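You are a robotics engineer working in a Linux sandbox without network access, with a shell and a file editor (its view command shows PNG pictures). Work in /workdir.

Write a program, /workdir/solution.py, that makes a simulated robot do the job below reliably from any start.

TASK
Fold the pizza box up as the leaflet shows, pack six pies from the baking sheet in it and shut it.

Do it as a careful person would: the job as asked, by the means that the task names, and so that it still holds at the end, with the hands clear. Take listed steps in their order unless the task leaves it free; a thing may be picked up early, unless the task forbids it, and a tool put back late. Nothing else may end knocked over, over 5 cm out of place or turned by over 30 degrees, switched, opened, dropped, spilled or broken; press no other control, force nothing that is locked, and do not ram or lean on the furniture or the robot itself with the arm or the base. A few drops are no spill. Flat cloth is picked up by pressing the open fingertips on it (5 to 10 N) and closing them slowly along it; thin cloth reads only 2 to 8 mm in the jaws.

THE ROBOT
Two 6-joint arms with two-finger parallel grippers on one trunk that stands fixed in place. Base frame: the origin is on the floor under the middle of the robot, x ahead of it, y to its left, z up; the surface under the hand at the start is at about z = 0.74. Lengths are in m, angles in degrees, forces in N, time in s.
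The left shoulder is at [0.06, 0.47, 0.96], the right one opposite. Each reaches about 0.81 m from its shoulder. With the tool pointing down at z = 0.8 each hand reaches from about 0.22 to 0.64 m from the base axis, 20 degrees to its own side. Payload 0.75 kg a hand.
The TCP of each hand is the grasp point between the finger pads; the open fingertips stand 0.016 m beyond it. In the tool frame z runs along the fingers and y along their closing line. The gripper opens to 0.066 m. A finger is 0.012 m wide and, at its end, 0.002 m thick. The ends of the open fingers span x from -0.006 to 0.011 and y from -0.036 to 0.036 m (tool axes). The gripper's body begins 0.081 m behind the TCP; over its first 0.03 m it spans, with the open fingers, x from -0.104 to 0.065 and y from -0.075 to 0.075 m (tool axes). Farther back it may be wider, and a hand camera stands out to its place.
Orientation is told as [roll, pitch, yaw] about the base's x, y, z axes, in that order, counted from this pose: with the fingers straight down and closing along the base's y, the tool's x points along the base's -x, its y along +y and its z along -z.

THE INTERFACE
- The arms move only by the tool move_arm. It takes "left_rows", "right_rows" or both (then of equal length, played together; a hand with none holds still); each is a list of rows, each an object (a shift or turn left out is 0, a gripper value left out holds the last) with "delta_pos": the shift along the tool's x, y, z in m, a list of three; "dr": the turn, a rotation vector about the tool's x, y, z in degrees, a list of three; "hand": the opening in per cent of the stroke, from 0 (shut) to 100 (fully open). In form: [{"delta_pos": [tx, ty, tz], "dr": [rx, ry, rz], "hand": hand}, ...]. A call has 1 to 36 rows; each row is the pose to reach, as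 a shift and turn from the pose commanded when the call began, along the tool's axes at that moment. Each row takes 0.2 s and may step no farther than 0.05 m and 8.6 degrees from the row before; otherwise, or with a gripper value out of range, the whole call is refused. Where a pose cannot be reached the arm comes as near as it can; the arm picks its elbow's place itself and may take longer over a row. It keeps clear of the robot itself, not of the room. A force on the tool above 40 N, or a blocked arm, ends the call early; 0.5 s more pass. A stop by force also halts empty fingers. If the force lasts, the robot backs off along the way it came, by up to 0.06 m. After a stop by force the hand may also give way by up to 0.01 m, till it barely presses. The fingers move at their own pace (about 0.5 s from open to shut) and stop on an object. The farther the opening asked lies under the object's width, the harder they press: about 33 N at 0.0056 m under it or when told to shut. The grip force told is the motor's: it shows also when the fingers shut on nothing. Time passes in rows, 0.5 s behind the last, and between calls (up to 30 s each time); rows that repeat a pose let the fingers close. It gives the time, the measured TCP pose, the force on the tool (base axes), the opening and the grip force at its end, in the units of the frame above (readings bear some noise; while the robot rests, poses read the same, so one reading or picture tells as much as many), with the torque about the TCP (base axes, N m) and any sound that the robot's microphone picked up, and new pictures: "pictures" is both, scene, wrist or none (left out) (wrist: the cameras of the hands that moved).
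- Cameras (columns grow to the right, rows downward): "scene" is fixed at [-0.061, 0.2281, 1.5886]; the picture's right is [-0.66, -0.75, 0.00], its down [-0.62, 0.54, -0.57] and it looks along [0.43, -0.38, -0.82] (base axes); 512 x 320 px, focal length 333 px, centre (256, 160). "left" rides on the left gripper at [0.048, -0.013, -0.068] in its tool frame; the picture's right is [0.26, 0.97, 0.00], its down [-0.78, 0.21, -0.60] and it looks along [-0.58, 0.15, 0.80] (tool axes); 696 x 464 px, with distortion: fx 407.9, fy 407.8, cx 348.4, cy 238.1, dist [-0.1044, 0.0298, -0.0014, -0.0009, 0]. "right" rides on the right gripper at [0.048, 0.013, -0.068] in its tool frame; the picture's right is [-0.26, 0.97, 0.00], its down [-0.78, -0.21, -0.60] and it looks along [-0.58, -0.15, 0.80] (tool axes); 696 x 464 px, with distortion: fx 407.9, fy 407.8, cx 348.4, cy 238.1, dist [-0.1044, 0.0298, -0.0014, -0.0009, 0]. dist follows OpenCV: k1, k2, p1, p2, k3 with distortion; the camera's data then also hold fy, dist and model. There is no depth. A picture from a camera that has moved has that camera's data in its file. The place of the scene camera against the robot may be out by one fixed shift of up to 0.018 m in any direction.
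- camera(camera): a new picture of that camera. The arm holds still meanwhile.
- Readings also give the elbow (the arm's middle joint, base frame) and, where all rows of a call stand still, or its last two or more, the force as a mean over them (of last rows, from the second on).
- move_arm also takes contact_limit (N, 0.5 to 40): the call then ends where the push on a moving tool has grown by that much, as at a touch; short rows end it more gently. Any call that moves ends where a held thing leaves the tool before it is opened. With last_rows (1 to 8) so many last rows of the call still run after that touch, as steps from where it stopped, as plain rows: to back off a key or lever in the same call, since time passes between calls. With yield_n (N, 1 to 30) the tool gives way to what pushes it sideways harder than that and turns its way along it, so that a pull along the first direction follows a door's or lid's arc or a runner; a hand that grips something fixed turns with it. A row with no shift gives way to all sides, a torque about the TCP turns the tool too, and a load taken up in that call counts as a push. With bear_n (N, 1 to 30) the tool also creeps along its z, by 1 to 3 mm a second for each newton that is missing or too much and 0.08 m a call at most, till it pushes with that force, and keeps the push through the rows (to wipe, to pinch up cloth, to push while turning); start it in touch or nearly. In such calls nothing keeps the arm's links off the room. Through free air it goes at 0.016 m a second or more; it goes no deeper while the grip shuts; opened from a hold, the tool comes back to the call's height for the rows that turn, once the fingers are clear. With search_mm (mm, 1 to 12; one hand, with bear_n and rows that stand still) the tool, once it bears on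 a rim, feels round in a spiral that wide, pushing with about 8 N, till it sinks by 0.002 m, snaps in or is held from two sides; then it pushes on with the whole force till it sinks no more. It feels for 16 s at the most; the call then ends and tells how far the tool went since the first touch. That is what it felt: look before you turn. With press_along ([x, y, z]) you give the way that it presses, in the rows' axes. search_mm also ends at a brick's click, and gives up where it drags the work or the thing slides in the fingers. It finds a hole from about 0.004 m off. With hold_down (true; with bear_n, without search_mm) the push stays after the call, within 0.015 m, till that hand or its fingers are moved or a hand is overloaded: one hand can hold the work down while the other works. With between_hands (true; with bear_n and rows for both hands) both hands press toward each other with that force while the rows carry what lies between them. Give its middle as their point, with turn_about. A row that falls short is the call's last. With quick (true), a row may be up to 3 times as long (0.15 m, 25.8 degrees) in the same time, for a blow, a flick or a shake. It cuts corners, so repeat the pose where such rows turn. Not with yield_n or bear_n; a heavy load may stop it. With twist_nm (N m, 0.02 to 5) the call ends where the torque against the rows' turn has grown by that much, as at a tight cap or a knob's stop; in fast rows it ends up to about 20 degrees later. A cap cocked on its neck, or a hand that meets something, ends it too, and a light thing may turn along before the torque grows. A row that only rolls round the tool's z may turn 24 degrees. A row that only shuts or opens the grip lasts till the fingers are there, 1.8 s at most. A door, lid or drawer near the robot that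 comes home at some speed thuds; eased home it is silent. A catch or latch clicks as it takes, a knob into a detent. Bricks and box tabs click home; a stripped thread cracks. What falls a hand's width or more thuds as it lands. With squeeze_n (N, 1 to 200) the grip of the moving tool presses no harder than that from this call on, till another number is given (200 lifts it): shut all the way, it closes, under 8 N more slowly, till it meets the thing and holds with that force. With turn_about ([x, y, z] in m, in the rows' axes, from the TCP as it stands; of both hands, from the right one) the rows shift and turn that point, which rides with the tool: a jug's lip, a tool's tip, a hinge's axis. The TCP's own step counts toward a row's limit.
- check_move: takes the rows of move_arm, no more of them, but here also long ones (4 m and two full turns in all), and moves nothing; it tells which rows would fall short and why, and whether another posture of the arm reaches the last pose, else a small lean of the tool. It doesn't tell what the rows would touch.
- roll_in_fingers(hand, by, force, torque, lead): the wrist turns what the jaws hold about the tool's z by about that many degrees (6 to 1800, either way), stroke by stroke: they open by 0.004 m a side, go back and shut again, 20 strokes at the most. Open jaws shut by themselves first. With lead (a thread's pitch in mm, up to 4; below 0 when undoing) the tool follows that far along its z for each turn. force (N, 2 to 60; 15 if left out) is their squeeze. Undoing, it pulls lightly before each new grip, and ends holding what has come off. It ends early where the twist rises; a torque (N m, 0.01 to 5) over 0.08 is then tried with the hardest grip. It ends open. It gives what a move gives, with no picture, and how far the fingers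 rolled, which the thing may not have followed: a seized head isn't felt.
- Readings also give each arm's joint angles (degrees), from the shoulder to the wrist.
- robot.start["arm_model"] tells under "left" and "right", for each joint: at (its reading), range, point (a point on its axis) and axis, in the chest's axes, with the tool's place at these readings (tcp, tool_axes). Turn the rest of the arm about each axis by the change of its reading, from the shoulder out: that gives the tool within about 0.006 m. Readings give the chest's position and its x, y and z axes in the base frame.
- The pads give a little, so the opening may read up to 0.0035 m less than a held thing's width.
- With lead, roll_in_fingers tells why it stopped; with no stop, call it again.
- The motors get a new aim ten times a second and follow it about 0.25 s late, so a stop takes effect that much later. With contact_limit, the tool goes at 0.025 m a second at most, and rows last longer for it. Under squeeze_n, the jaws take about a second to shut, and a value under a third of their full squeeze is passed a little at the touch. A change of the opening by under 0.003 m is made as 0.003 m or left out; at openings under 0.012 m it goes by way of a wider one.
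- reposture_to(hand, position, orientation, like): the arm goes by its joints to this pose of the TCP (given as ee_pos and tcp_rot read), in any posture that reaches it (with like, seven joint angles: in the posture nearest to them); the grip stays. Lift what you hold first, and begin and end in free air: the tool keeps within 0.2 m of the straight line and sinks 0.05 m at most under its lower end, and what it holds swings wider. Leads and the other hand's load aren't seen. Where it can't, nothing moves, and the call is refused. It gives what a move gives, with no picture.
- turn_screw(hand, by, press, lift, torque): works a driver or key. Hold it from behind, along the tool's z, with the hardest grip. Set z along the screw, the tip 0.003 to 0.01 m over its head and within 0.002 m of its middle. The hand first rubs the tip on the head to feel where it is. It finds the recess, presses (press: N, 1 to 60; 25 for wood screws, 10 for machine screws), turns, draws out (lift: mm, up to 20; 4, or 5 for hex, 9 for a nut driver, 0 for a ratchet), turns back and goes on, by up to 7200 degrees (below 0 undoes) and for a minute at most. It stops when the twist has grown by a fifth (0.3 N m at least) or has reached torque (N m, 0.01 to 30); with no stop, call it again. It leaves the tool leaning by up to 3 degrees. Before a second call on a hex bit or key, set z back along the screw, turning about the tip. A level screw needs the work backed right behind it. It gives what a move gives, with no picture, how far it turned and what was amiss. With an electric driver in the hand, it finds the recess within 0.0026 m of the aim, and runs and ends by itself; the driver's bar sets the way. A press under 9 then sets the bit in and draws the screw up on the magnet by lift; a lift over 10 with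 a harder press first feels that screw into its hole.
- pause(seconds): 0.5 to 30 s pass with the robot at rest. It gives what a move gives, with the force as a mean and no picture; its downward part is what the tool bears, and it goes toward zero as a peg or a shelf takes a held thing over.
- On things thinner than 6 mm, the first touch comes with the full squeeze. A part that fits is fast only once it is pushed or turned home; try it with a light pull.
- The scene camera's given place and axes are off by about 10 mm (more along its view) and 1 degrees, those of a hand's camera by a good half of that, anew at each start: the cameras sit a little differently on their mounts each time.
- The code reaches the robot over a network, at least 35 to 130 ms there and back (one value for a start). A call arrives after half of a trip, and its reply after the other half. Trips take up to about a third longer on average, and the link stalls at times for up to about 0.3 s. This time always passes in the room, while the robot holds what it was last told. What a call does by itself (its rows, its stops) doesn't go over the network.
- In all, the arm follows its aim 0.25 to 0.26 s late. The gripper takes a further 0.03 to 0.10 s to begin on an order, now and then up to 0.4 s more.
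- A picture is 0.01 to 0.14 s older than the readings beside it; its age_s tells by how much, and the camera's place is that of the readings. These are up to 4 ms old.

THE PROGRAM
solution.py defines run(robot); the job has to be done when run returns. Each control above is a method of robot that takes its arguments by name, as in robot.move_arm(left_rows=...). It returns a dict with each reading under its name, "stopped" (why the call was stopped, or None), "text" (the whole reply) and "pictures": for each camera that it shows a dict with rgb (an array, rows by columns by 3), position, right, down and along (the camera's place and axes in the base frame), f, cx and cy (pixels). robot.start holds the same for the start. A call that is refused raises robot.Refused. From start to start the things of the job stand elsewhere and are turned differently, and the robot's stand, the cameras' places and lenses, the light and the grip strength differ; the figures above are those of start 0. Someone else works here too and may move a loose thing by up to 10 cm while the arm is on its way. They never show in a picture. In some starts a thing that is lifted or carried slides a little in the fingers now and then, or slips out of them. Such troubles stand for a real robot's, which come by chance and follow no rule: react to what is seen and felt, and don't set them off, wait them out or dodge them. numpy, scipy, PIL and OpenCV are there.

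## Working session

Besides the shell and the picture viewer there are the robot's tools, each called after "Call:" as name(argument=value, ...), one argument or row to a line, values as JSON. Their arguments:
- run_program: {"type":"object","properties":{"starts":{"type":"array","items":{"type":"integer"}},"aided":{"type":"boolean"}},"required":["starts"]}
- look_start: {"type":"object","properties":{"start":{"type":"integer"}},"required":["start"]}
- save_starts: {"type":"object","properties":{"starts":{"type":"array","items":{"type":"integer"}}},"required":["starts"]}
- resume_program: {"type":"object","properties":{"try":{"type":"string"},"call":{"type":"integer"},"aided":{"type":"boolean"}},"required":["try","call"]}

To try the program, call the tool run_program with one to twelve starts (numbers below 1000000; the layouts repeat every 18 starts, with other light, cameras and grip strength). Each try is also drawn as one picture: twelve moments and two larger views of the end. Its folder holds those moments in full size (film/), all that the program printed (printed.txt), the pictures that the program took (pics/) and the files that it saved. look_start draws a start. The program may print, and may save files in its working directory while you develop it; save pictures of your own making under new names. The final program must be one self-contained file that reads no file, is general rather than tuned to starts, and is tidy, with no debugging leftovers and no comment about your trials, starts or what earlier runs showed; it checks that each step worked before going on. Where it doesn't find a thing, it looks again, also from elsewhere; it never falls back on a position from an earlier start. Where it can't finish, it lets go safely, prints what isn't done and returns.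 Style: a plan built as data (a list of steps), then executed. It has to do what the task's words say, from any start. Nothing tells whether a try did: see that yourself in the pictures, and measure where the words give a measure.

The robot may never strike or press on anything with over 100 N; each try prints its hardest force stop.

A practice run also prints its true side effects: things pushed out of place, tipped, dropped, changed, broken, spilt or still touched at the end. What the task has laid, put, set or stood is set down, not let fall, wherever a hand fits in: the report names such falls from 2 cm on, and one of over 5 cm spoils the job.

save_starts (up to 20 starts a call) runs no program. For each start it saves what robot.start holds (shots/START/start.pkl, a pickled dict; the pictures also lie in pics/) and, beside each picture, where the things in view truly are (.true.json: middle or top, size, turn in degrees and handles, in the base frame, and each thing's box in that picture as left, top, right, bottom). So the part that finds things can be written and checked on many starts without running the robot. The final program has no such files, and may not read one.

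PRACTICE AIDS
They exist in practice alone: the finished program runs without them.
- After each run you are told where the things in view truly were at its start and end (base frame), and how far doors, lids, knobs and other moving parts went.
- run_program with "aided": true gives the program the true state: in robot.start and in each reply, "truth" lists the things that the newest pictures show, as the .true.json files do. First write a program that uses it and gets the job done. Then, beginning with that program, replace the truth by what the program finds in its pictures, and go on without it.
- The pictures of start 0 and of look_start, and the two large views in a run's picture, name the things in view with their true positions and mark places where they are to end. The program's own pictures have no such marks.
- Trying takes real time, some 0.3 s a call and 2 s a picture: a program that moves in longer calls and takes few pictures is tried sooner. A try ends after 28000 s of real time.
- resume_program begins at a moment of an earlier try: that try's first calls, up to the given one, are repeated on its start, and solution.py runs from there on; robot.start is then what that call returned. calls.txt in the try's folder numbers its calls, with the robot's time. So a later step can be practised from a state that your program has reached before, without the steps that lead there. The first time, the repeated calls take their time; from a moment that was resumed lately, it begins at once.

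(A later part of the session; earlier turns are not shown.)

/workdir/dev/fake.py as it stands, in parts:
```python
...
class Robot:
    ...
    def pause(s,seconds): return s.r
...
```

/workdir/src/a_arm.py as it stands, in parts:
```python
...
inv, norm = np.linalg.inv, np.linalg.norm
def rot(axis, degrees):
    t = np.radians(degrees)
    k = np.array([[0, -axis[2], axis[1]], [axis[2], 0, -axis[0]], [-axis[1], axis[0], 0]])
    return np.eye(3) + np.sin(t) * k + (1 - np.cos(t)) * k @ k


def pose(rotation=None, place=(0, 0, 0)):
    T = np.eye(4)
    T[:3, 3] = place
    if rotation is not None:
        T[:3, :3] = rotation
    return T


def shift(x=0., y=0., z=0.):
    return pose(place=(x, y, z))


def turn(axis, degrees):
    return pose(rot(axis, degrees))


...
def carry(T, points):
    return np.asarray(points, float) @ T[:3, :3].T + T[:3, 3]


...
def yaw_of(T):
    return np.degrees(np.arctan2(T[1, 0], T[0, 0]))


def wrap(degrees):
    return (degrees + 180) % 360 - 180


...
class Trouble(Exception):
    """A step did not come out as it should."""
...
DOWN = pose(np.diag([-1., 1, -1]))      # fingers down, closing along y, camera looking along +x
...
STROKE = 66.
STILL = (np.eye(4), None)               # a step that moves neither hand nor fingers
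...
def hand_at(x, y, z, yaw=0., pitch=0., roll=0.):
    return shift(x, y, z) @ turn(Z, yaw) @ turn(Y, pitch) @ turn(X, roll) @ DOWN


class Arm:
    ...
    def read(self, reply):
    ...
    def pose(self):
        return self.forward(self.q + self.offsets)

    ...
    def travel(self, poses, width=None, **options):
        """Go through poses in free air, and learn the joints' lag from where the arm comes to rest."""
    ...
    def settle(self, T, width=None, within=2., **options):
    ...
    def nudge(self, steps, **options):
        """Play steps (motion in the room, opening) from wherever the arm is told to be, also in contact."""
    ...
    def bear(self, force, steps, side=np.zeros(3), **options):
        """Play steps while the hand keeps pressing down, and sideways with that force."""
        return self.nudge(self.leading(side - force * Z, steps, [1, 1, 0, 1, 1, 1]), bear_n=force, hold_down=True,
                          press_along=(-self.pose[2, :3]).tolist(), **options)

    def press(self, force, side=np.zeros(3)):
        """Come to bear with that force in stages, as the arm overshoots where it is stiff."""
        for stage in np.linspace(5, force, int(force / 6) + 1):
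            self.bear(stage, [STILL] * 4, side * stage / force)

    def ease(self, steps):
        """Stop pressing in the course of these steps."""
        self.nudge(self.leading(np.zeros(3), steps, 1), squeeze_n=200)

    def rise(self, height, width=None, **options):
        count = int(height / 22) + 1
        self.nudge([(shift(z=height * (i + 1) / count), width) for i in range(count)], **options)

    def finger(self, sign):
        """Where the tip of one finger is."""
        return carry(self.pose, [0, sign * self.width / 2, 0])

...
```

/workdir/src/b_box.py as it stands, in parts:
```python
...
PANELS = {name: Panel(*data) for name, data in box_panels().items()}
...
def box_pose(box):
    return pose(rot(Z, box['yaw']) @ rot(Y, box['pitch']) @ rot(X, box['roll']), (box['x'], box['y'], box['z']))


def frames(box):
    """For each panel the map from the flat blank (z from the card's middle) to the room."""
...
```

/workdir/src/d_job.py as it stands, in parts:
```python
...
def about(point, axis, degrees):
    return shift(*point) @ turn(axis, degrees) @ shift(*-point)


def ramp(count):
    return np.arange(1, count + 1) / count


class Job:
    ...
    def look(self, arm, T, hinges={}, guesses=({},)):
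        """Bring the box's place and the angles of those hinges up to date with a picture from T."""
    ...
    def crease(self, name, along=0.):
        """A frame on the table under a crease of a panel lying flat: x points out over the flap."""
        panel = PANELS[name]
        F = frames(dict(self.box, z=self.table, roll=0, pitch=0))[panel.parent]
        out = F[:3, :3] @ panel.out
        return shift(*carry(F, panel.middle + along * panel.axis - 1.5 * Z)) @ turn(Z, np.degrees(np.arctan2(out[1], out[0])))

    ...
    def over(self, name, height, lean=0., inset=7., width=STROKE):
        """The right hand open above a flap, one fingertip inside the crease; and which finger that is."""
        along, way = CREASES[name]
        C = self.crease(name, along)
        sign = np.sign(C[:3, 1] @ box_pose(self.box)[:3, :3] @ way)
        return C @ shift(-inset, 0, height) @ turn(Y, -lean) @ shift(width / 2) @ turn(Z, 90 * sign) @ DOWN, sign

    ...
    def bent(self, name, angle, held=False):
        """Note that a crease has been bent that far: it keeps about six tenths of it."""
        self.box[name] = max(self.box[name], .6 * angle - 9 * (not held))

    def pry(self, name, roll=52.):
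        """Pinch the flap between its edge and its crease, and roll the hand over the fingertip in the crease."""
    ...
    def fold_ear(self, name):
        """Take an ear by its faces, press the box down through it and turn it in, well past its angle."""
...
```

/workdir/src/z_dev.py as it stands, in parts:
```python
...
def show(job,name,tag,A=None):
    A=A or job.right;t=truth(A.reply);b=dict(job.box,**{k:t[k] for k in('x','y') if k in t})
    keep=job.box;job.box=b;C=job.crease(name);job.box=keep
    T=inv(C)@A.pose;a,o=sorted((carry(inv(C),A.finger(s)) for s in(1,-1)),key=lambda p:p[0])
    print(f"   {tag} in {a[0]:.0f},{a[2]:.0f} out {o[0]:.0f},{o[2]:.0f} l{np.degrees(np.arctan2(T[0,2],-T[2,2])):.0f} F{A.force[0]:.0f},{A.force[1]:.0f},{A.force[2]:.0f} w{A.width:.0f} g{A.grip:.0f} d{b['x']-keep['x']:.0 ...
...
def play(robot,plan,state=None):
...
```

```bash
cd /workdir; cat src/d_job.py src/z_dev.py exp/e1.py build.sh
```

```text
# ------------------------------------------------------------------ the job

ON_TABLE = dict(z=1.5, roll=.3, pitch=.3)
CREASES = {     # where a flap is pinched along its crease, and the way the camera looks meanwhile
    'far side': (60, Y), 'near side': (70, Y), 'lip': (0, X), 'front': (0, X), 'flap': (0, X), 'far wing': (0, -Y), 'near wing': (0, -Y)}


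def about(point, axis, degrees):
    return shift(*point) @ turn(axis, degrees) @ shift(*-point)


def ramp(count):
    return np.arange(1, count + 1) / count


class Job:
    def __init__(self, robot):
        self.robot, self.left, self.right = robot, Arm(robot, 'left'), Arm(robot, 'right')
        self.box = self.table = None

    # -------------------------------------------------------------- looking

    def survey(self):
        """Find the blank, and with it how the arms and their cameras truly stand."""
        self.left.swing(PARK['left'])
        for _ in range(3):
            series = []
            for arm in (self.right, self.left):
                series.append([])
                for place in SURVEY[arm.side]:
                    arm.swing(hand_at(*place))
                    series[-1].append(View(arm, arm.shoot()))
                arm.swing(PARK[arm.side])
            self.box = calibrate(series)
            if self.box:
                self.table = self.box['z']
                return
        raise Trouble('the blank was not found')

    def match(self, views, start, hinges):
        spread = dict(x=12, y=12, yaw=4, **hinges)
        rough = climb(views, dict(start, z=self.table, roll=0, pitch=0), spread)
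        box, share, _ = fit(views, rough, rough, dict(spread, **ON_TABLE))
        return share + 2 * np.mean([view.overlap(box) for view in views]), share, box

    def look(self, arm, T, hinges={}, guesses=({},)):
        """Bring the box's place and the angles of those hinges up to date with a picture from T."""
        arm.swing(T)
        view = View(arm, arm.shoot())
        _, share, box = max((self.match([view], dict(self.box, **guess), hinges) for guess in guesses),
                            key=lambda result: result[0])
        report(self, view, box, share, hinges)     # DEV
        self.box = box

    def crease(self, name, along=0.):
        """A frame on the table under a crease of a panel lying flat: x points out over the flap."""
        panel = PANELS[name]
        F = frames(dict(self.box, z=self.table, roll=0, pitch=0))[panel.parent]
        out = F[:3, :3] @ panel.out
        return shift(*carry(F, panel.middle + along * panel.axis - 1.5 * Z)) @ turn(Z, np.degrees(np.arctan2(out[1], out[0])))

    def edge(self, name):
        """How far out and how high the end of a flap stands from its crease."""
        panel = PANELS[name]
        end = carry(frames(dict(self.box, z=self.table, roll=0, pitch=0))[name], panel.middle + panel.out * panel.length)
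        return carry(inv(self.crease(name)), end)[[0, 2]] - [0, 1.5]

    # -------------------------------------------------------------- folding with one hand

    def over(self, name, height, lean=0., inset=7., width=STROKE):
        """The right hand open above a flap, one fingertip inside the crease; and which finger that is."""
        along, way = CREASES[name]
        C = self.crease(name, along)
        sign = np.sign(C[:3, 1] @ box_pose(self.box)[:3, :3] @ way)
        return C @ shift(-inset, 0, height) @ turn(Y, -lean) @ shift(width / 2) @ turn(Z, 90 * sign) @ DOWN, sign

    def inspect(self, name, spread=4):
        self.look(self.right, self.over(name, 125)[0], {name: spread})

    def straddle(self, name, lean):
        """Set one fingertip lightly on the card inside the crease, the other low beyond the flap."""
        arm, out = self.right, self.edge(name)[0]
        width = min(out + 15, STROKE)
        inset = (width - out) / 2
        arm.travel([self.over(name, height, lean, inset, width)[0] for height in (70, 22)], width)
        arm.settle(self.over(name, 6, lean, inset, width)[0], width, step=8, angle=5)
        arm.bear(5, [STILL] * 4)
        show(self, name, 'touch')     # DEV

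    def bent(self, name, angle, held=False):
        """Note that a crease has been bent that far: it keeps about six tenths of it."""
        self.box[name] = max(self.box[name], .6 * angle - 9 * (not held))

    def pry(self, name, roll=52.):
        """Pinch the flap between its edge and its crease, and roll the hand over the fingertip in the crease."""
        arm, C, sign = self.right, self.crease(name), self.over(name, 0)[1]
        (out, high), axis, inward, start = self.edge(name), C[:3, 1], -C[:3, 0], self.box[name]
        span = out - 1.4 - .06 * high
        self.straddle(name, -3 if high < 8 else -1)
        arm.bear(5, [(shift(*2 * inward), span)] * 4, 2 * inward)
        show(self, name, 'span')     # DEV
        arm.bear(11, [STILL] * 4, 3 * inward)
        arm.bear(17, [STILL] * 4, 4 * inward)
        show(self, name, 'seat')     # DEV
        arm.bear(17, [(shift(), 20)] * 5, 4 * inward, squeeze_n=14)
        show(self, name, 'close')     # DEV
        marks = [0, 4, 10, 17, 24, 32, 42, roll]
        for before, after in zip(marks, marks[1:]):
            if arm.width < span - 9 or arm.grip < 3:
                break
            self.bent(name, start + before + 2)
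            arm.bear(17, [(about(arm.finger(sign), axis, (before - after) * t), None) for t in ramp(3)], 4 * inward,
                     squeeze_n=min(15 + before / 4, 20))
            if high < 4 and before < 11: show(self, name, 'r')     # DEV
        else:
            self.bent(name, start + roll)
        show(self, name, 'roll')     # DEV
        arm.ease([(shift(z=6 * t), arm.width + 12 * t) for t in ramp(3)])
        arm.rise(80)

    def stand(self, name):
        """Shut the jaws on a slanting flap so that it stands up between them, and lean it over to set its crease."""
        arm, C = self.right, self.crease(name)
        self.straddle(name, 0)
        arm.press(15)
        while arm.width > 6:
            width, step = arm.width, min(arm.width, 14)
            arm.bear(15, [(shift(*-C[:3, 0] * step * t / 2), width - step * t) for t in ramp(4)], squeeze_n=200)
            if arm.width > width - step / 2:
                break
        show(self, name, 'shut')     # DEV
        if arm.width < 8:
            for _ in range(3):
                arm.bear(12, [(about(arm.pose[:3, 3], C[:3, 1], -15 * t), 0) for t in ramp(4)])
            arm.read(self.robot.pause(seconds=15))
            show(self, name, 'held')     # DEV
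            self.bent(name, 130, True)
            arm.bear(6, [(about(arm.pose[:3, 3], C[:3, 1], 52 * t), None) for t in ramp(10)])
        arm.ease([(shift(z=4), arm.width + 14)] * 3)
        arm.rise(90)

    def raise_flap(self, name, goal):
        """Bend a flap up from flat till it keeps that angle."""
        for _ in range(6):
            self.inspect(name)
            if self.box[name] >= goal:
                return
            (self.pry if self.box[name] < 31 else self.stand)(name)
        raise Trouble(f'the {name} does not stay up')

    def gripping(self, name, point, lift=0.):
        """The right hand coming down on a standing panel, its fingertips at a point of it."""
        F = frames(self.box)[name]
        across = F[:3, 2]
        down = unit(across * across[2] - Z)
        T = pose(np.c_[np.cross(across, down), across, down], carry(F, point) - lift * down)
        return T if T[1, 0] < 0 else T @ turn(Z, 180)

    def move_box(self, x, y, yaw):
        """Take the box by its far side and set it square at that place."""
        arm = self.right
        for _ in range(3):
            if np.hypot(self.box['x'] - x, self.box['y'] - y) < 10 and abs(self.box['yaw'] - yaw) < 3:
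                return
            spot = (128, -40, 0)
            arm.travel([self.gripping('far side', spot, 60), self.gripping('far side', spot)], 44)
            arm.nudge([(shift(), 0)] * 4, squeeze_n=200)
            goal = dict(self.box, x=x, y=y, yaw=yaw)
            motion = box_pose(goal) @ inv(box_pose(self.box))
            arm.travel([motion @ arm.pose], step=15, angle=3)
            self.box = goal
            arm.nudge([(shift(), 30)] * 3)
            arm.rise(70)
            self.inspect('far side')
        raise Trouble('the box does not move to its place')

    def fold_ear(self, name):
        """Take an ear by its faces, press the box down through it and turn it in, well past its angle."""
        arm, panel = self.right, PANELS[name]
        spot = np.sign(panel.middle[0]) * 131 * X + panel.out * (panel.at + 38)
        sense = np.sign(panel.middle[0] * panel.out[1])     # the way it turns, seen from above

        def hand(lift):
            T = self.gripping(name, spot, lift)
            return T if wrap(yaw_of(T @ DOWN) + sense * (70 - self.box[name])) ** 2 < 90 ** 2 else T @ turn(Z, 180)

        self.look(arm, hand(60))
        for _ in range(3):
            arm.travel([hand(40)], 40)
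            arm.settle(hand(0), 40, within=3)
            arm.nudge([(shift(), 0)] * 4, squeeze_n=200)
            arm.bear(12, [STILL] * 5)
            show(self, name, 'grip')     # DEV
            F = frames(self.box)[panel.parent]
            hinge, axis = carry(F, panel.middle), F[:3, :3] @ panel.axis
            arm.bear(12, [(about(hinge, axis, (145 - self.box[name]) * t), None) for t in ramp(24)])
            show(self, name, 'turn')     # DEV
            arm.read(self.robot.pause(seconds=12))
            arm.bear(8, [(about(hinge, axis, -62 * t), None) for t in ramp(10)])
            arm.ease([(shift(), 24)] * 3)
            show(self, name, 'open')     # DEV
            arm.rise(80)
            self.box[name] = 82
            self.look(arm, hand(70), {name: 10, panel.parent: 5})
            return


# ---- development only
import pickle, time
np.set_printoptions(suppress=True,linewidth=200,precision=1)
NAMES={'left side':'far side','right side':'near side','left front ear':'far front ear','right front ear':'near front ear','left back ear':'far back ear','right back ear':'near back ear','front wall':'front','wall top':'top','inner wall':'lip','back wall':'back','lid':'lid','lid flap':'flap','left lid wing':'far wing','right lid wing':'near wing'}
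def truth(r):
    o={}
    for t in r.get('truth',[]):
        if t['name']=='pizza box': o.update(x=t['centre'][0]*1000,y=t['centre'][1]*1000,z=t['centre'][2]*1000-1.5,yaw=t['yaw']%360-180,tilt=t['tilt'])
        elif 'now' in t: o[NAMES[t['name'][10:]]]=t['now']
    return o
SHOTS=[]
_shoot=Arm.shoot
def _logged(s,*a):
    shot=_shoot(s,*a)
    pickle.dump(dict(reply=s.reply,side=s.side,offsets=s.offsets,mount=s.mount,white=s.white,box=dict(JOB[0].box) if JOB and JOB[0].box else None),open('shot%03d.pkl'%len(SHOTS),'wb'));SHOTS.append(0)
    return shot
Arm.shoot=_logged
JOB=[];VERBOSE=0;WATCH=[]
def report(job,view,box,share,hinges):
    t=truth(view.arm.reply)
    d=np.array([box[k]-t[k] for k in('x','y','z','yaw')]) if 'x' in t else ''
    print(f" look{len(SHOTS)-1} sh{share:.2f} ov{view.overlap(box):.2f} at {box['x']:.0f},{box['y']:.0f},{box['yaw']:.0f} err{d}",*[f"{k}={box[k]:.0f}/{t.get(k)}" for k in hinges])
def show(job,name,tag,A=None):
    A=A or job.right;t=truth(A.reply);b=dict(job.box,**{k:t[k] for k in('x','y') if k in t})
    keep=job.box;job.box=b;C=job.crease(name);job.box=keep
    T=inv(C)@A.pose;a,o=sorted((carry(inv(C),A.finger(s)) for s in(1,-1)),key=lambda p:p[0])
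    print(f"   {tag} in {a[0]:.0f},{a[2]:.0f} out {o[0]:.0f},{o[2]:.0f} l{np.degrees(np.arctan2(T[0,2],-T[2,2])):.0f} F{A.force[0]:.0f},{A.force[1]:.0f},{A.force[2]:.0f} w{A.width:.0f} g{A.grip:.0f} d{b['x']-keep['x']:.0f},{b['y']-keep['y']:.0f},{t.get('yaw',0)-keep['yaw']:.0f} {'t%.0f '%t['tilt'] if t.get('tilt') else ''}a{t.get(name)}",*[f"{k}={t.get(k)}" for k in WATCH],(A.reply['stopped'] or '')[30:60])
class Counted:
    def __init__(s,robot,n): s.robot,s.n,s.start,s.Refused=robot,n,robot.start,robot.Refused
    def __getattr__(s,k):
        def f(**a):
            s.n+=1;r=getattr(s.robot,k)(**a)
            known=('t:','left_','right_','chest','stops so far','left joints allow','right joints allow')
            notes=[l for l in r['text'].split('\n') if l and not l.startswith(known)]
            with open('log.pkl','ab') as o: pickle.dump(dict(n=s.n,call=k,args=a,notes=notes,reply={k:v for k,v in r.items() if k not in('pictures',)},cmd={A.side:A.command for A in (JOB[0].left,JOB[0].right)} if JOB else None),o)
            if notes and VERBOSE: print('   #',s.n,' | '.join(notes)[:VERBOSE])
            return r
        return f
def play(robot,plan,state=None):
    d=pickle.load(open(state,'rb')) if state else {'n':0}
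    if state:
        robot.start.setdefault('arm_model',d['start']['arm_model']);robot.start['pictures']=d['start']['pictures']
    R=Counted(robot,d['n']);job=Job(R);JOB.append(job)
    if state:
        job.__dict__.update(d['job'])
        for A in (job.left,job.right): A.__dict__.update(d[A.side])
    for step,*args in plan:
        print('==',step if isinstance(step,str) else step.__name__,*args,'@',R.n)
        f=getattr(job,step) if isinstance(step,str) else lambda *a:step(job,*a)
        try: f(*args)
        except Trouble as e: print('TROUBLE',e);break
        pickle.dump(dict(n=R.n,start=d.get('start',robot.start),job={k:v for k,v in job.__dict__.items() if k not in('robot','left','right')},
            **{A.side:{k:v for k,v in A.__dict__.items() if k!='robot'} for A in(job.left,job.right)}),open(f'state{R.n}.pkl','wb'))
    print('== end @',R.n)
def run(robot):
    play(robot,[('raise_flap','far wing',15),('move_box',415,-270,3),('raise_flap','near wing',15)],'/workdir/runs/026_start0/state224.pkl')
#!/bin/sh
# build.sh [experiment.py] : solution.py with the development helpers
cd /workdir; cat src/[a-y]_*.py src/z_dev.py "$@" > solution.py; python3 -c "import ast;ast.parse(open('solution.py').read())"
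```

View /workdir/start0/pics/000_scene.png

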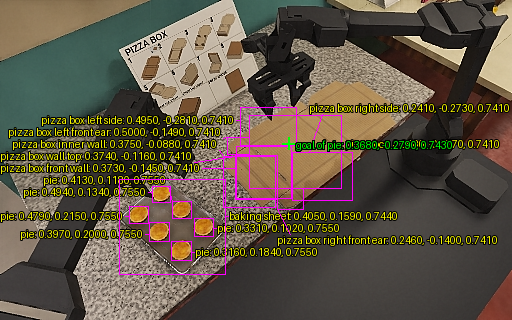

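```bash
cd /workdir; ls runs runs/027_start0 runs/027_start0/film pics shots | head -120; cat dev/lib.py dev/fake.py dev/log.py; cat runs/027_start0/printed.txt | tail -50; ls shots/0 shots/0/pics; cat shots/0/pics/000_scene.true.json | head -c 3500
```

```text
pics:
a.png
b.png
blank.png
cal0.png
cal2.png
cal7.png
m0.png
m1.png

runs:
002_start0
003_start0
003_start2
003_start7
004_start0
005_start0
006_start0
007_start0
008_start0
009_start0
010_start0
011_start0
012_start0
013_start0
014_start0
015_start0
016_start0
017_start0
017_start13
017_start5
018_start0
019_start0
020_start0
021_start0
022_start0
023_start0
024_start0
025_start0
026_start0
027_start0

runs/027_start0:
calls.txt
film
film.png
log.pkl
pics
printed.txt
shot000.pkl
shot001.pkl
shot002.pkl
shot003.pkl
shot004.pkl
shot005.pkl
shot006.pkl
solution.py
state276.pkl
state283.pkl
state307.pkl

runs/027_start0/film:
00_143s.png
01_161s.png
02_190s.png
03_212s.png
04_237s.png
05_275s.png
06_322s.png
07_360s.png
08_401s.png
09_446s.png
10_525s.png
11_556s.png

shots:
0
1
10
11
12
13
14
15
16
17
2
3
4
5
6
7
8
9
import pickle,sys,glob,time,json
for f in sorted(glob.glob('/workdir/src/[a-y]_*.py')): exec(compile(open(f).read(),f,'exec'))
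np.set_printoptions(suppress=True,linewidth=200,precision=1)
class Fake:
    def __init__(s,start): s.start=start
def draw(v,box,reach=3,scale=1):
    im=v.rgb.astype(np.uint8).copy();im[v.hidden>0]=(im[v.hidden>0]*.6+[0,30,60]).astype(np.uint8)
    im=cv2.resize(im,None,fx=scale,fy=scale,interpolation=cv2.INTER_AREA)
    n,f,p,nn,b=v.edges(box)
    for u,k in zip(p,b): cv2.circle(im,tuple(np.round(u*scale).astype(int).tolist()),1,[(0,0,255),(0,255,0),(255,0,255)][int(k)],-1)
    for u in v.matches(box,reach)[2]: im[int(round(u[1]*scale))%im.shape[0],int(round(u[0]*scale))%im.shape[1]]=(255,255,255)
    return im
def sheet(ims,name,cols=3):
    ims=list(ims)+[ims[0]*0]*(-len(ims)%cols)
    cv2.imwrite('/workdir/pics/'+name,np.vstack([np.hstack(ims[i:i+cols]) for i in range(0,len(ims),cols)])[...,::-1])
BP=np.load('/workdir/dev/boxposes.npy')*[1000,1000,1]
exec(open('/workdir/src/z_dev.py').read().split('SHOTS=')[0])
def load(run,idx=None,calibrated=True):
    st=int(run.split('start')[1])%18;r=Fake(pickle.load(open(f'/workdir/shots/{st}/start.pkl','rb')));arms={s:Arm(r,s) for s in('right','left')};V=[]
    fs=sorted(glob.glob(f'/workdir/runs/{run}/shot*.pkl'))
    for f in (fs if idx is None else [fs[i] for i in idx]):
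        d=pickle.load(open(f,'rb'));A=arms[d['side']];A.offsets,A.mount,A.white=d['offsets'],d['mount'],d['white'];A.read(d['reply'])
        v=View(A,d['reply']['pictures'][d['side']]);v.truth=truth(d['reply']);v.box=d['box'];V.append(v)
    return V
# kinematic stand-in: checks the code paths and the reach, with stored pictures
from lib import *
exec(open('/workdir/solution.py').read())
import os;os.makedirs('/tmp/fk',exist_ok=True);os.chdir('/tmp/fk')
class Robot:
    class Refused(Exception): pass
    def __init__(s):
        s.start=pickle.load(open('/workdir/shots/0/start.pkl','rb'));s.A={k:Arm(s,k) for k in('left','right')};s.r=dict(s.start);s.low=[]
    def put(s,side,T,w=None):
        A=s.A[side];q=A.inverse(T@TIP,A.q)
        if apart(A.forward(q),T@TIP)[0]>1 or (q<A.range[:,0]).any() or (q>A.range[:,1]).any() or q[2]<15: print('!! reach',side,T[:3,3],q)
        if abs(q-A.q).max()>25 and w!='j': print('!! jump',side,A.q,q)
        A.q=q;s.r=dict(s.r);s.r[side+'_ee_pos']=T[:3,3]/1000;s.r[side+'_tcp_rot']=Rot.from_matrix((T@DOWN)[:3,:3]).as_euler('xyz',degrees=True);s.r[side+'_joint angles']=np.insert(q,2,0)
        if w is not None and w!='j': s.r[side+'_gripper_width']=max(w*.00066,.002)
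    def move_arm(s,**a):
        for side in s.A:
            rows=a.get(side+'_rows',[]);assert len(rows)<=36;T=s.A[side].forward(s.A[side].q)@inv(TIP);P=np.eye(4)
            for r in rows:
                D=twist(np.r_[r['dr'],np.array(r['delta_pos'])*1000]);f,t=apart(P,D);assert f<50 and t<8.6,(f,t);P=D;s.put(side,T@D,r.get('hand'))
        return s.r
    def reposture_to(s,hand,position,orientation,like):
        s.A[hand].q=np.array(like)[JOINTS];s.put(hand,pose(Rot.from_euler('xyz',orientation,degrees=True).as_matrix(),np.array(position)*1000)@DOWN,'j');return s.r
    def pause(s,seconds): return s.r
def survey(s): s.box=flat_box(368,-277,-2);s.table=740
def look(s,arm,T,hinges={},guesses=({},)): arm.swing(T);s.box.update(guesses[-1])
Job.survey=survey;Job.look=look;show=lambda *a:0
if __name__=='__main__': run(Robot())
import pickle,sys,numpy as np
np.set_printoptions(suppress=True,linewidth=200,precision=1)
def calls(run):
    f=open(f'/workdir/runs/{run}/log.pkl','rb')
    while 1:
        try: yield pickle.load(f)
        except EOFError: return
if __name__=='__main__':
    a,b=(int(sys.argv[2]),int(sys.argv[3])) if len(sys.argv)>2 else (0,0);s=sys.argv[4] if len(sys.argv)>4 else 'right'
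    for d in calls(sys.argv[1]):
        r=d['reply'];o={k:v for k,v in d['args'].items() if k in('bear_n','squeeze_n','contact_limit')}
        if a<=d['n']<=b: print(d['n'],d['call'][:4],len(d['args'].get(s+'_rows',[])),*[f'{k[0]}{v:.0f}' for k,v in o.items()],np.array(r[s+'_ee_pos'])*1000,np.array(r[s+'_tcp_rot']),'F',np.array(r[s+'_force']).round(),'w%.1f g%.0f'%(r[s+'_gripper_width']*1000,r[s+'_grip_force']),[n[:110] for n in d['notes']] or '')
        elif not b and d['notes']: print(d['n'],[n[:140] for n in d['notes']])
== raise_flap far wing 15 @ 224
 look0 sh0.82 ov0.99 at 380,-265,-1 err[ 0.9  1.2 -0.6  0.2] far wing=-3/0.3
   touch in -5,3 out 53,0 l-3 F-8,1,11 w58 g0 d-1,-1,-0 a0.3 
   span in -0,3 out 44,1 l-3 F9,-0,5 w45 g7 d0,-1,-0 a0.5 
   seat in 0,3 out 45,1 l-3 F10,-1,18 w45 g6 d-1,-1,-0 a0.6 
   close in 0,3 out 45,1 l-3 F10,-0,18 w44 g12 d-1,-1,-0 a0.6 
   r in 1,3 out 45,4 l1 F9,-0,20 w44 g12 d-1,-1,-0 a4.5 
   r in 0,3 out 44,8 l7 F10,-0,19 w44 g16 d-1,-1,-0 a10.8 
   r in 0,3 out 43,13 l13 F10,0,17 w44 g16 d-1,-1,-0 a17.7 
   roll in 5,4 out 26,11 l19 F6,2,16 w22 g0 d-1,-1,-0 a1.7 
 look1 sh0.80 ov0.99 at 381,-264,-1 err[ 2.8  1.8 -0.6 -0.3] far wing=-12/1.9
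   touch in -4,3 out 53,0 l-3 F0,-1,12 w58 g0 d-3,-2,0 a1.9 
   span in 1,3 out 44,1 l-3 F10,-1,6 w43 g5 d-3,-2,0 a2.4 
   seat in 0,3 out 43,1 l-3 F9,-0,16 w43 g5 d-4,-1,-1 a2.1 
   close in 0,3 out 43,1 l-3 F11,-2,16 w43 g13 d-4,-1,-1 a2.2 
   r in 0,3 out 43,3 l0 F10,-0,20 w43 g12 d-4,-1,-1 a6.2 
   r in -0,3 out 42,8 l6 F10,-1,18 w42 g16 d-4,-1,-1 a12.1 
   r in -0,3 out 41,13 l13 F10,1,19 w42 g14 d-4,-1,-1 a19.2 
   roll in 10,4 out 24,15 l37 F-10,2,30 w18 g0 d-14,-3,1 a6.9 
 look2 sh0.81 ov0.99 at 368,-268,-0 err[ 0.9  0.1 -1.3 -0.1] far wing=6/8.3
   touch in -8,3 out 49,0 l-3 F-1,-0,11 w57 g0 d-1,-0,0 a8.3 
   span in -1,3 out 42,1 l-3 F8,-0,6 w43 g5 d-2,1,-1 a8.9 
   seat in -1,3 out 41,1 l-3 F8,0,16 w42 g4 d-3,1,-1 a8.9 
   close in -2,3 out 40,1 l-3 F11,-1,18 w42 g13 d-3,1,-1 a8.8 
   roll in -1,6 out 25,33 l47 F7,2,20 w37 g19 d-6,-0,-1 a59.9 
 look3 sh0.83 ov0.98 at 369,-270,-1 err[ 0.7  1.4 -1.1  0.1] far wing=30/27.0
== move_box 415 -270 3 @ 276
 look4 sh0.72 ov0.94 at 412,-268,3 err[1.9 0.6 2.2 0.7] far side=76/75.6
== raise_flap near wing 15 @ 283
 look5 sh0.67 ov0.93 at 411,-269,3 err[0.8 0.3 0.1 0.7] near wing=-3/0.0
   touch in -8,7 out 51,4 l-3 F-1,0,2 w59 g0 d-1,-0,-1 a0.0 
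   span in -1,5 out 41,3 l-3 F-4,2,13 w42 g2 d-1,-0,-1 a-0.1 
   seat in -0,3 out 41,1 l-3 F-8,1,24 w42 g0 d-1,-0,0 a0.0 
   close in -0,3 out 41,1 l-3 F-5,1,14 w41 g12 d-1,-0,0 a0.1 
   r in -0,3 out 41,3 l0 F-11,2,21 w41 g16 d-1,-0,0 a3.3 
   r in -0,3 out 40,7 l6 F-10,1,22 w41 g15 d-1,-0,0 a9.3 
   r in -0,3 out 39,13 l13 F-10,-1,23 w41 g16 d-1,-0,0 a16.3 
   roll in -1,5 out 25,34 l48 F-10,-3,20 w39 g17 d-1,-0,0 a50.7 
 look6 sh0.80 ov0.92 at 408,-268,4 err[ 0.6  3.5 -0.   0.7] near wing=28/21.7
== end @ 307
shots/0:
pics
start.pkl

shots/0/pics:
000_left.json
000_left.png
000_left.true.json
000_right.json
000_right.png
000_right.true.json
000_scene.json
000_scene.png
000_scene.true.json
{"time_s": 0.0, "things": [{"name": "pizza box", "centre": [0.368, -0.277, 0.741], "size": [0.203, 0.213, 0.003], "yaw": 178.0, "tilt": 0, "foot_top_z": [0.74, 0.743], "box": [249, 115, 341, 188]}, {"name": "pie", "centre": [0.316, 0.184, 0.755], "size": [0.05, 0.05, 0.022], "yaw": -74.0, "tilt": 0, "foot_top_z": [0.744, 0.766], "box": [171, 241, 191, 260]}, {"name": "pizza box inside", "top": [0.368, -0.279, 0.743], "size": [0.176, 0.176], "yaw": 178.0}, {"name": "pie", "centre": [0.413, 0.118, 0.755], "size": [0.05, 0.05, 0.022], "yaw": 138.0, "tilt": 0, "foot_top_z": [0.744, 0.766], "box": [172, 201, 191, 218]}, {"name": "pie", "centre": [0.479, 0.215, 0.755], "size": [0.05, 0.05, 0.022], "yaw": -148.0, "tilt": 0, "foot_top_z": [0.744, 0.766], "box": [129, 206, 148, 223]}, {"name": "pie", "centre": [0.331, 0.102, 0.755], "size": [0.05, 0.05, 0.022], "yaw": 175.0, "tilt": 0, "foot_top_z": [0.744, 0.766], "box": [194, 218, 213, 236]}, {"name": "pie", "centre": [0.494, 0.134, 0.755], "size": [0.05, 0.05, 0.022], "yaw": 101.0, "tilt": 0, "foot_top_z": [0.744, 0.766], "box": [152, 186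, 170, 202]}, {"name": "pie", "centre": [0.397, 0.2, 0.755], "size": [0.05, 0.05, 0.022], "yaw": -111.0, "tilt": 0, "foot_top_z": [0.744, 0.766], "box": [149, 222, 169, 241]}, {"name": "baking sheet", "centre": [0.405, 0.159, 0.744], "size": [0.17, 0.26, 0.009], "yaw": 101.0, "tilt": 0, "foot_top_z": [0.74, 0.749], "box": [119, 179, 225, 274]}, {"name": "pizza box front wall", "centre": [0.373, -0.145, 0.741], "moves": "turns", "axis": [1.0, -0.03, 0.0], "pivot": [0.372, -0.17, 0.741], "now": -0.0, "shut_open": [90.0, 0.0], "box": [236, 146, 291, 198]}, {"name": "pizza box wall top", "centre": [0.374, -0.116, 0.741], "moves": "turns", "axis": [1.0, -0.03, 0.0], "pivot": [0.374, -0.119, 0.741], "now": -0.0, "shut_open": [90.0, 0.0], "box": [235, 155, 277, 199]}, {"name": "pizza box right front ear", "centre": [0.246, -0.14, 0.741], "handles": [[0.251, -0.118, 0.741]], "moves": "turns", "axis": [1.0, -0.03, 0.0], "pivot": [0.244, -0.169, 0.741], "now": -0.0, "shut_open": [90.0, 0.0], "box": [277, 188, 303, 209]}, {"name": "pizza box inner wall", "centre": [0.375, -0.088, 0.741], "handles": [[0.375, -0.07, 0.741]], "moves": "turns", "axis": [1.0, -0.03, 0.0], "pivot": [0.374, -0.113, 0.741], "now": 0.0, "shut_open": [90.0, 0.0], "box": [223, 156, 275, 207]}, {"name": "pizza box right side", "centre": [0.241, -0.273, 0.741], "moves": "turns", "axis": [0.03, 1.0, 0.0], "pivot": [0.267, -0.273, 0.741], "now": 0.0, "shut_open": [90.0, 0.0], "box": [292, 152, 352, 200]}, {"name": "pizza box left front ear", "centre": [0.5, -0.149, 0.741], "handles": [[0.49, -0.126, 0.741]], "moves": "turns", "axis": [1.0, -0.03, 0.0], "pivot": [0.499, -0.178, 0.741], "now": -0.0, "shut_open": [90.0, 0.0], "box": [227, 137, 249, 154]}, {"name": "pizza box left side", "centre": [0.495, -0.281, 0.741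], "moves": "turns", "axis": [-0.03, -1.0, 0.0], "pivot": [0.47, -0.28, 0.741], "now": 0.0, "shut_open": [90.0, 0.0], "box": [240, 107, 296, 145]}]}
```

View /workdir/runs/027_start0/film.png

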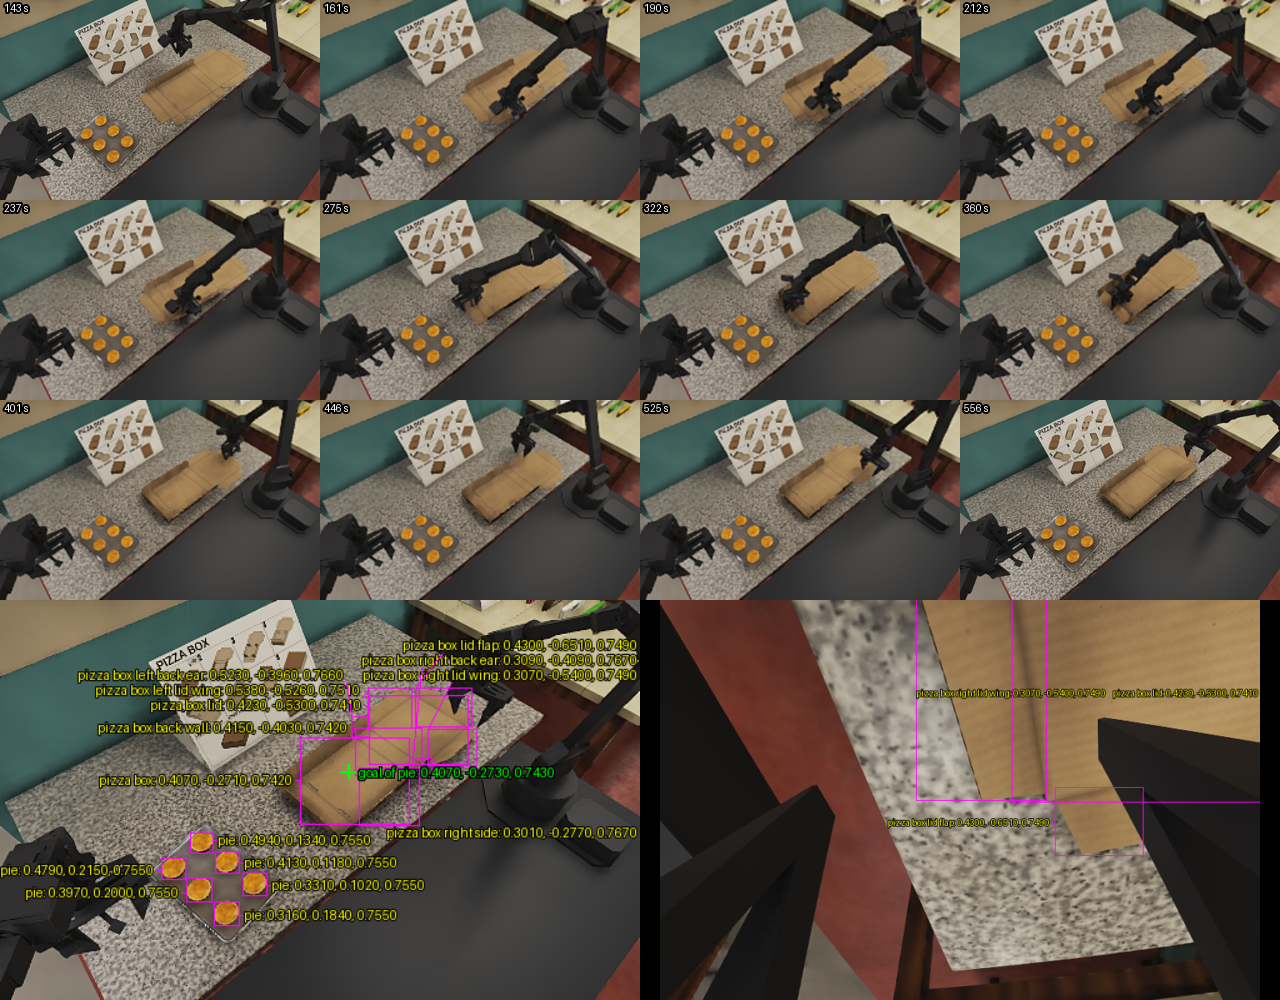

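```bash
cd /workdir; python3 - <<'E'
import re
s=open('src/d_job.py').read()
s=s.replace('''        panel = PANELS[name]
        end = carry(frames(dict(self.box, z=self.table, roll=0, pitch=0))[name], panel.middle + panel.out * panel.length)
        return carry(inv(self.crease(name)), end)[[0, 2]] - [0, 1.5]
''','''        if name == 'front':
            return self.profile(name, 'lip', 1.5) - [0, 1.5]
        return self.profile(name, name, PANELS[name].length, 0) - [0, 1.5]

    def profile(self, crease, name, along, face=-1.5, **angles):
        """How far out from a crease and how high a point of a panel is, so far along its outer face."""
        panel, F = PANELS[name], frames(dict(self.box, z=self.table, roll=0, pitch=0, **angles))[name]
        return carry(inv(self.crease(crease)) @ F, panel.middle + panel.out * along + face * Z)[[0, 2]]
''')
s=s.replace('''        arm.travel([self.over(name, height, lean, inset, width)[0] for height in (70, 22)], width)
''','''        overhang = max(self.profile(name, 'lip', 48)[0] - out, 0) if name == 'front' else 0
        arm.travel([self.over(name, height, lean, inset - overhang * min(height / 50, 1), width)[0]
                    for height in (110, 50, 22)], width)
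''')
s=s.replace("def pry(self, name, roll=52.):","def pry(self, name, roll=52., hold=0):")
s=s.replace('''            self.bent(name, start + roll)
''','''            if hold:
                arm.read(self.robot.pause(seconds=hold))
            self.bent(name, start + roll, hold > 0)
''')
s=s.replace('''        arm.ease([(shift(z=6 * t), arm.width + 12 * t) for t in ramp(3)])
        arm.rise(80)
''','''        if name == 'front' and arm.grip > 3:
            arm.bear(10, [(about(arm.finger(sign), axis, 30 * t), None) for t in ramp(6)])
            show(self, name, 'back')     # DEV
        arm.ease([(shift(z=6 * t), arm.width + 12 * t) for t in ramp(3)])
        arm.nudge([(shift(*-arm.pose[:3, 2] * 90 * t), None) for t in ramp(4)]) if name == 'front' else arm.rise(80)
''')
open('src/d_job.py','w').write(s)
E
cat > exp/e1.py <<'E'
def frontlook(job):
    job.look(job.right, job.over('front',150)[0], {'front':5,'top':4,'lip':5})
def run(robot):
    WATCH[:]=[]
    def w(job): WATCH[:]=['top','lip']
    play(robot,[('fold_ear','far front ear'),('fold_ear','near front ear'),('fold_ear','near back ear'),('fold_ear','far back ear'),(w,),(frontlook,),('pry','front',52,15),(frontlook,),('pry','front',52,15),(frontlook,)],'/workdir/runs/027_start0/state307.pkl')
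E
./build.sh exp/e1.py; cd dev; python3 fake.py
```

```text
== fold_ear far front ear @ 307
TROUBLE a pose is out of reach
== end @ 307
```

```bash
cd /workdir; python3 - <<'E'
s=open('src/d_job.py').read()
a=s.index('    def fold_ear')
s=s[:a]+'''    def fold_ear(self, name):
        """Take an ear by its faces, press the box down through it and turn it in, well past its angle."""
        arm, panel = self.right, PANELS[name]
        spot = np.sign(panel.middle[0]) * 124 * X + panel.out * (panel.at + 44)
        sense = np.sign(panel.middle[0] * panel.out[1])     # the way it turns, seen from above
        self.overview(panel.at * panel.out[1], {name: 3, panel.parent: 3})
        for _ in range(3):
            F = frames(self.box)[name]
            point, way = carry(F, spot), F[:3, :3] @ panel.out
            heading = np.degrees(np.arctan2(way[1], way[0]))
            yaw = heading if abs(wrap(heading + sense * (70 - self.box[name]))) < 90 else heading + 180
            arm.travel([hand_at(*point + 50 * Z, yaw)], 44, angle=8)
            arm.settle(hand_at(*point, yaw), 44, within=3)
            arm.nudge([(shift(), 0)] * 4, squeeze_n=200)
            arm.bear(12, [STILL] * 5)
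            show(self, name, 'grip')     # DEV
            hinge = arm.pose[:3, 3] - 44 * rot(Z, heading) @ X
            arm.bear(12, [(about(hinge, Z, sense * (145 - self.box[name]) * t), None) for t in ramp(24)])
            show(self, name, 'turn')     # DEV
            arm.read(self.robot.pause(seconds=12))
            arm.bear(8, [(about(hinge, Z, -62 * sense * t), None) for t in ramp(10)])
            arm.ease([(shift(), 24)] * 3)
            show(self, name, 'open')     # DEV
            arm.rise(80)
            self.box[name] = 78
            self.overview(panel.at * panel.out[1], {name: 10, panel.parent: 3})
            if self.box[name] > 58:
                return
        raise Trouble(f'the {name} does not stay in')
'''
s=s.replace('''    def crease(self, name, along=0.):''','''    def overview(self, y, hinges):
        """Look across the box from its near side, so far to its front."""
        self.look(self.right, box_pose(self.box) @ hand_at(-95, y * .7, 170), hinges)

    def crease(self, name, along=0.):''')
open('src/d_job.py','w').write(s)
E
./build.sh exp/e1.py; cd dev; python3 fake.py
```

```text
== fold_ear far front ear @ 307
== fold_ear near front ear @ 318
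== fold_ear near back ear @ 329
== fold_ear far back ear @ 340
== w @ 351
== frontlook @ 351
== pry front 52 15 @ 352
== frontlook @ 361
== pry front 52 15 @ 362
== frontlook @ 371
== end @ 372
```

Call:
resume_program(
  try="027_start0",
  call=307,
  aided=true,
)

```text
start 0: the program ran to its end; ended at 700 s after 53 calls; force stops 0; side effects: none; picture: runs/028_start0/film.png
truly, at the start (base frame, m): pizza box middle [0.368, -0.277, 0.741], turned 178.0 degrees; pie middle [0.316, 0.184, 0.755], turned -74.0 degrees; pizza box inside top [0.368, -0.279, 0.743], turned 178.0 degrees; pie middle [0.413, 0.118, 0.755], turned 138.0 degrees; pie middle [0.479, 0.215, 0.755], turned -148.0 degrees; pie middle [0.331, 0.102, 0.755], turned 175.0 degrees; pie middle [0.494, 0.134, 0.755], turned 101.0 degrees; pie middle [0.397, 0.2, 0.755], turned -111.0 degrees; baking sheet middle [0.405, 0.159, 0.744], turned 101.0 degrees; pizza box front wall middle [0.373, -0.145, 0.741], turned to -0.0 degrees (shut 90.0, open 0.0); pizza box wall top middle [0.374, -0.116, 0.741], turned to -0.0 degrees (shut 90.0, open 0.0); pizza box right front ear middle [0.246, -0.14, 0.741], turned to -0.0 degrees (shut 90.0, open 0.0); pizza box inner wall middle [0.375, -0.088, 0.741], turned to 0.0 degrees (shut 90.0, open 0.0); pizza box right side middle [0.241, -0.273, 0.741], turned to 0.0 degrees (shut 90.0, open 0.0); pizza box left front ear middle [0.5, -0.149, 0.741], turned to -0.0 degrees (shut 90.0, open 0.0); pizza box left side middle [0.495, -0.281, 0.741], turned to 0.0 degrees (shut 90.0, open 0.0)
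truly, at the end (base frame, m): pizza box middle [0.552, -0.207, 0.742], turned 113.0 degrees; pie middle [0.316, 0.184, 0.755], turned -74.0 degrees; pizza box inside top [0.551, -0.208, 0.743], turned 113.0 degrees; pie middle [0.413, 0.118, 0.755], turned 138.0 degrees; pie middle [0.479, 0.215, 0.755], turned -148.0 degrees; pie middle [0.331, 0.102, 0.755], turned 175.0 degrees; pie middle [0.494, 0.134, 0.755], turned 101.0 degrees; pie middle [0.397, 0.2, 0.755], turned -111.0 degrees; pizza box lid middle [0.313, -0.308, 0.741], turned to 0.0 degrees (shut 90.0, open 0.0); pizza box left lid wing middle [0.355, -0.415, 0.751], turned to 27.5 degrees (shut 90.0, open 0.0); pizza box right lid wing middle [0.265, -0.203, 0.749], turned to 21.7 degrees (shut 90.0, open 0.0); pizza box lid flap middle [0.202, -0.355, 0.749], turned to 20.9 degrees (shut 90.0, open 0.0); pizza box back wall middle [0.43, -0.259, 0.742], turned to 0.0 degrees (shut 90.0, open 0.0); pizza box right back ear middle [0.424, -0.176, 0.772], turned to 84.3 degrees (shut 90.0, open 0.0); pizza box left back ear middle [0.473, -0.358, 0.766], turned to -1.5 degrees (shut 90.0, open 0.0); pizza box right side middle [0.511, -0.109, 0.767], turned to 79.4 degrees (shut 90.0, open 0.0)
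truly, parts that move: pizza box front wall turns from 90 (shut) to 0 (open) degrees: -0 at the start, -0 to 0.9 on the way, 0.4 at the end; pizza box wall top turns from 90 (shut) to 0 (open) degrees: -0 at the start, -0 to 6.2 on the way, 5.6 at the end; pizza box right front ear turns from 90 (shut) to 0 (open) degrees: -0 at the start, -0.4 to 94.1 on the way, 54.8 at the end; pizza box inner wall turns from 90 (shut) to 0 (open) degrees: 0 at the start, 0 to 70 on the way, 69.9 at the end; pizza box right side turns from 90 (shut) to 0 (open) degrees: 0 at the start, 0 to 94.5 on the way, 79.4 at the end; pizza box left front ear turns from 90 (shut) to 0 (open) degrees: -0 at the start, -0.1 to 94.1 on the way, 54.8 at the end; pizza box left side turns from 90 (shut) to 0 (open) degrees: 0 at the start, 0 to 94.5 on the way, 76 at the end; pizza box lid flap turns from 90 (shut) to 0 (open) degrees: 21.8 at the start, 20.9 to 21.8 on the way, 20.9 at the end
== fold_ear far front ear @ 307
 look0 sh0.70 ov0.97 at 410,-267,4 err[2.6 3.8 0.5 0.7] far front ear=2/-0.1 far side=81/75.6
   grip in 45,-7 out 45,-7 l-1 F-1,-1,10 w2 g33 d-1,-4,-1 t1 a3.7 
   turn in 13,-12 out 14,-12 l0 F-6,-1,14 w3 g32 d96,-44,41 a94.1 
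   open in -18,-17 out 5,-17 l-0 F-1,-1,-0 w24 g0 d-14,4,-12 a94.0 
 look1 sh0.64 ov0.98 at 399,-260,-8 err[2.8 2.7 0.  0.2] far front ear=95/94.0 far side=96/94.4
== fold_ear near front ear @ 320
 look2 sh0.70 ov0.97 at 398,-260,-8 err[ 1.8  3.   0.6 -0. ] near front ear=0/-0.4 near side=78/78.3
   grip in 47,-4 out 47,-4 l0 F2,5,10 w2 g33 d-4,-3,0 t1 a-0.3 
   turn in 13,-7 out 16,-7 l0 F14,11,8 w5 g33 d-81,-33,-32 a94.1 
   open in -13,-12 out 10,-12 l0 F0,1,-0 w24 g0 d7,11,8 a94.1 
 look3 sh0.62 ov0.97 at 417,-245,0 err[12.1  3.9  1.5  0.1] near front ear=78/94.1 near side=71/94.5
== fold_ear near back ear @ 333
 look4 sh0.35 ov0.99 at 421,-243,-3 err[15.6  5.9 -0.5 -3.2] near back ear=5/21.7 near side=74/94.5
   grip in 32,-3 out 33,-3 l-0 F-1,-1,12 w2 g33 d-8,-11,-1 t1 a5.2 
   turn in -27,-4 out -26,-4 l0 F1,-6,20 w2 g33 d-13,1,3 a140.9 
   open in -9,-5 out 15,-5 l-1 F-2,-1,-0 w24 g0 d-13,5,1 a84.6 
 look5 sh0.33 ov0.98 at 421,-235,-5 err[12.9  3.4  1.7 -2.9] near back ear=78/84.6 near side=72/79.7
== fold_ear far back ear @ 346
 look6 sh0.67 ov0.98 at 412,-234,-3 err[ 3.5  4.1  0.7 -0.7] far back ear=-1/-0.0 far side=82/75.7
   grip in 41,-6 out 41,-6 l0 F0,-1,14 w2 g33 d-1,-3,1 t2 a-1.0 
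   turn in -8,-8 out 2,-7 l2 F1,0,6 w13 g33 d201,17,-88 t6 a3.2 : the arm was blocked; the com
   open in 53,-11 out 75,-10 l3 F-2,-1,-2 w24 g0 d140,27,-64 a-1.5 
 look7 sh0.66 ov0.98 at 554,-205,-67 err[ 1.8  2.  -0.4 -0.2] far back ear=78/-1.5 far side=77/None
== w @ 360
== frontlook @ 360
TROUBLE a pose is out of reach
== end @ 360
```

```bash
cd /workdir
python3 - <<'E'
s=open('src/d_job.py').read()
a=s.index('    def fold_ear')
s=s[:a]+'''    def fold_ear(self, name):
        """Hold the base down with one fingertip in the corner, and sweep the ear in with the other finger."""
        arm, panel = self.right, PANELS[name]
        sx, sy = np.sign(panel.middle[:2])
        self.overview(100 * sy, {name: 3, panel.parent: 3})
        for _ in range(3):
            C = self.level() @ shift(84 * sx, 86 * sy) @ turn(Z, 90 * sy - 47 * sx * sy)
            arm.travel([astride(C, -sy, 0, height, 3) for height in (110, 55, 22)], STROKE)
            arm.settle(astride(C, -sy, 0, 6, 3), STROKE, step=8)
            arm.press(19)
            show(self, name, 'press')     # DEV
            anchor, way, start = arm.finger(-sy), C[:3, 0], arm.width
            angles = np.interp(np.arange(1, 25), [0, 18], [0, 92])
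            widths = np.interp(np.arange(1, 25), [0, 3.5, 9, 18, 24], [start, 52, 34, 20, 4])
            arm.bear(19, [(about(anchor, Z, sx * sy * angle) @ shift(*way * (width - start) / 2), width)
                          for angle, width in zip(angles, widths)], squeeze_n=200)
            show(self, name, 'turn')     # DEV
            arm.read(self.robot.pause(seconds=12))
            way = rot(Z, 92 * sx * sy) @ way
            arm.ease([(shift(z=8 * t), None) for t in ramp(3)])
            arm.nudge([(shift(*way * 24 * t), 6 + 46 * t) for t in ramp(5)])
            show(self, name, 'open')     # DEV
            arm.rise(100)
            self.box[name] = 75
            self.overview(100 * sy, {name: 10, panel.parent: 3})
            if self.box[name] > 58:
                return
        raise Trouble(f'the {name} does not stay in')
'''
s=s.replace('''        return C @ shift(-inset, 0, height) @ turn(Y, -lean) @ shift(width / 2) @ turn(Z, 90 * sign) @ DOWN, sign
''','''        return astride(C, sign, inset, height, lean, width), sign
''')
s=s.replace('''class Job:''','''def astride(C, sign, inset, height, lean, width=STROKE):
    """The hand with one fingertip so far short of C's origin, and the other one out along C's x."""
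    return C @ shift(-inset, 0, height) @ turn(Y, -lean) @ shift(width / 2) @ turn(Z, 90 * sign) @ DOWN


class Job:''')
s=s.replace('''    def overview(self, y, hinges):''','''    def level(self):
        return box_pose(dict(self.box, z=self.table, roll=0, pitch=0))

    def overview(self, y, hinges):''')
s=s.replace("self.look(self.right, box_pose(self.box) @ hand_at(-95","self.look(self.right, self.level() @ hand_at(-95")
open('src/d_job.py','w').write(s)
E
./build.sh exp/e1.py; cd dev; python3 fake.py; python3 - <<'E'
from lib import *
for sx in(1,-1):
  for sy in (1,-1):
    C=shift(84*sx,86*sy)@turn(Z,90*sy-47*sx*sy);T=astride(C,-sy,0,6,3)
    print(sx,sy,carry(T,[[0,-sy*33,0],[0,sy*33,0]]).round().tolist(),yaw_of(T@DOWN),yaw_of(turn(Z,92*sx*sy)@T@DOWN))
E
```

```text
== fold_ear far front ear @ 307
== fold_ear near front ear @ 320
== fold_ear near back ear @ 333
== fold_ear far back ear @ 346
== w @ 359
== frontlook @ 359
== pry front 52 15 @ 360
== frontlook @ 369
== pry front 52 15 @ 370
== frontlook @ 379
== end @ 380
1 1 [[84.0, 86.0, 6.0], [132.0, 131.0, 9.0]] -46.99999999999999 45.00000000000001
1 -1 [[84.0, -86.0, 6.0], [132.0, -131.0, 9.0]] 46.99999999999999 -45.00000000000001
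-1 1 [[-84.0, 86.0, 6.0], [-132.0, 131.0, 9.0]] 47.00000000000001 -44.99999999999999
-1 -1 [[-84.0, -86.0, 6.0], [-132.0, -131.0, 9.0]] -47.00000000000001 44.99999999999999
```

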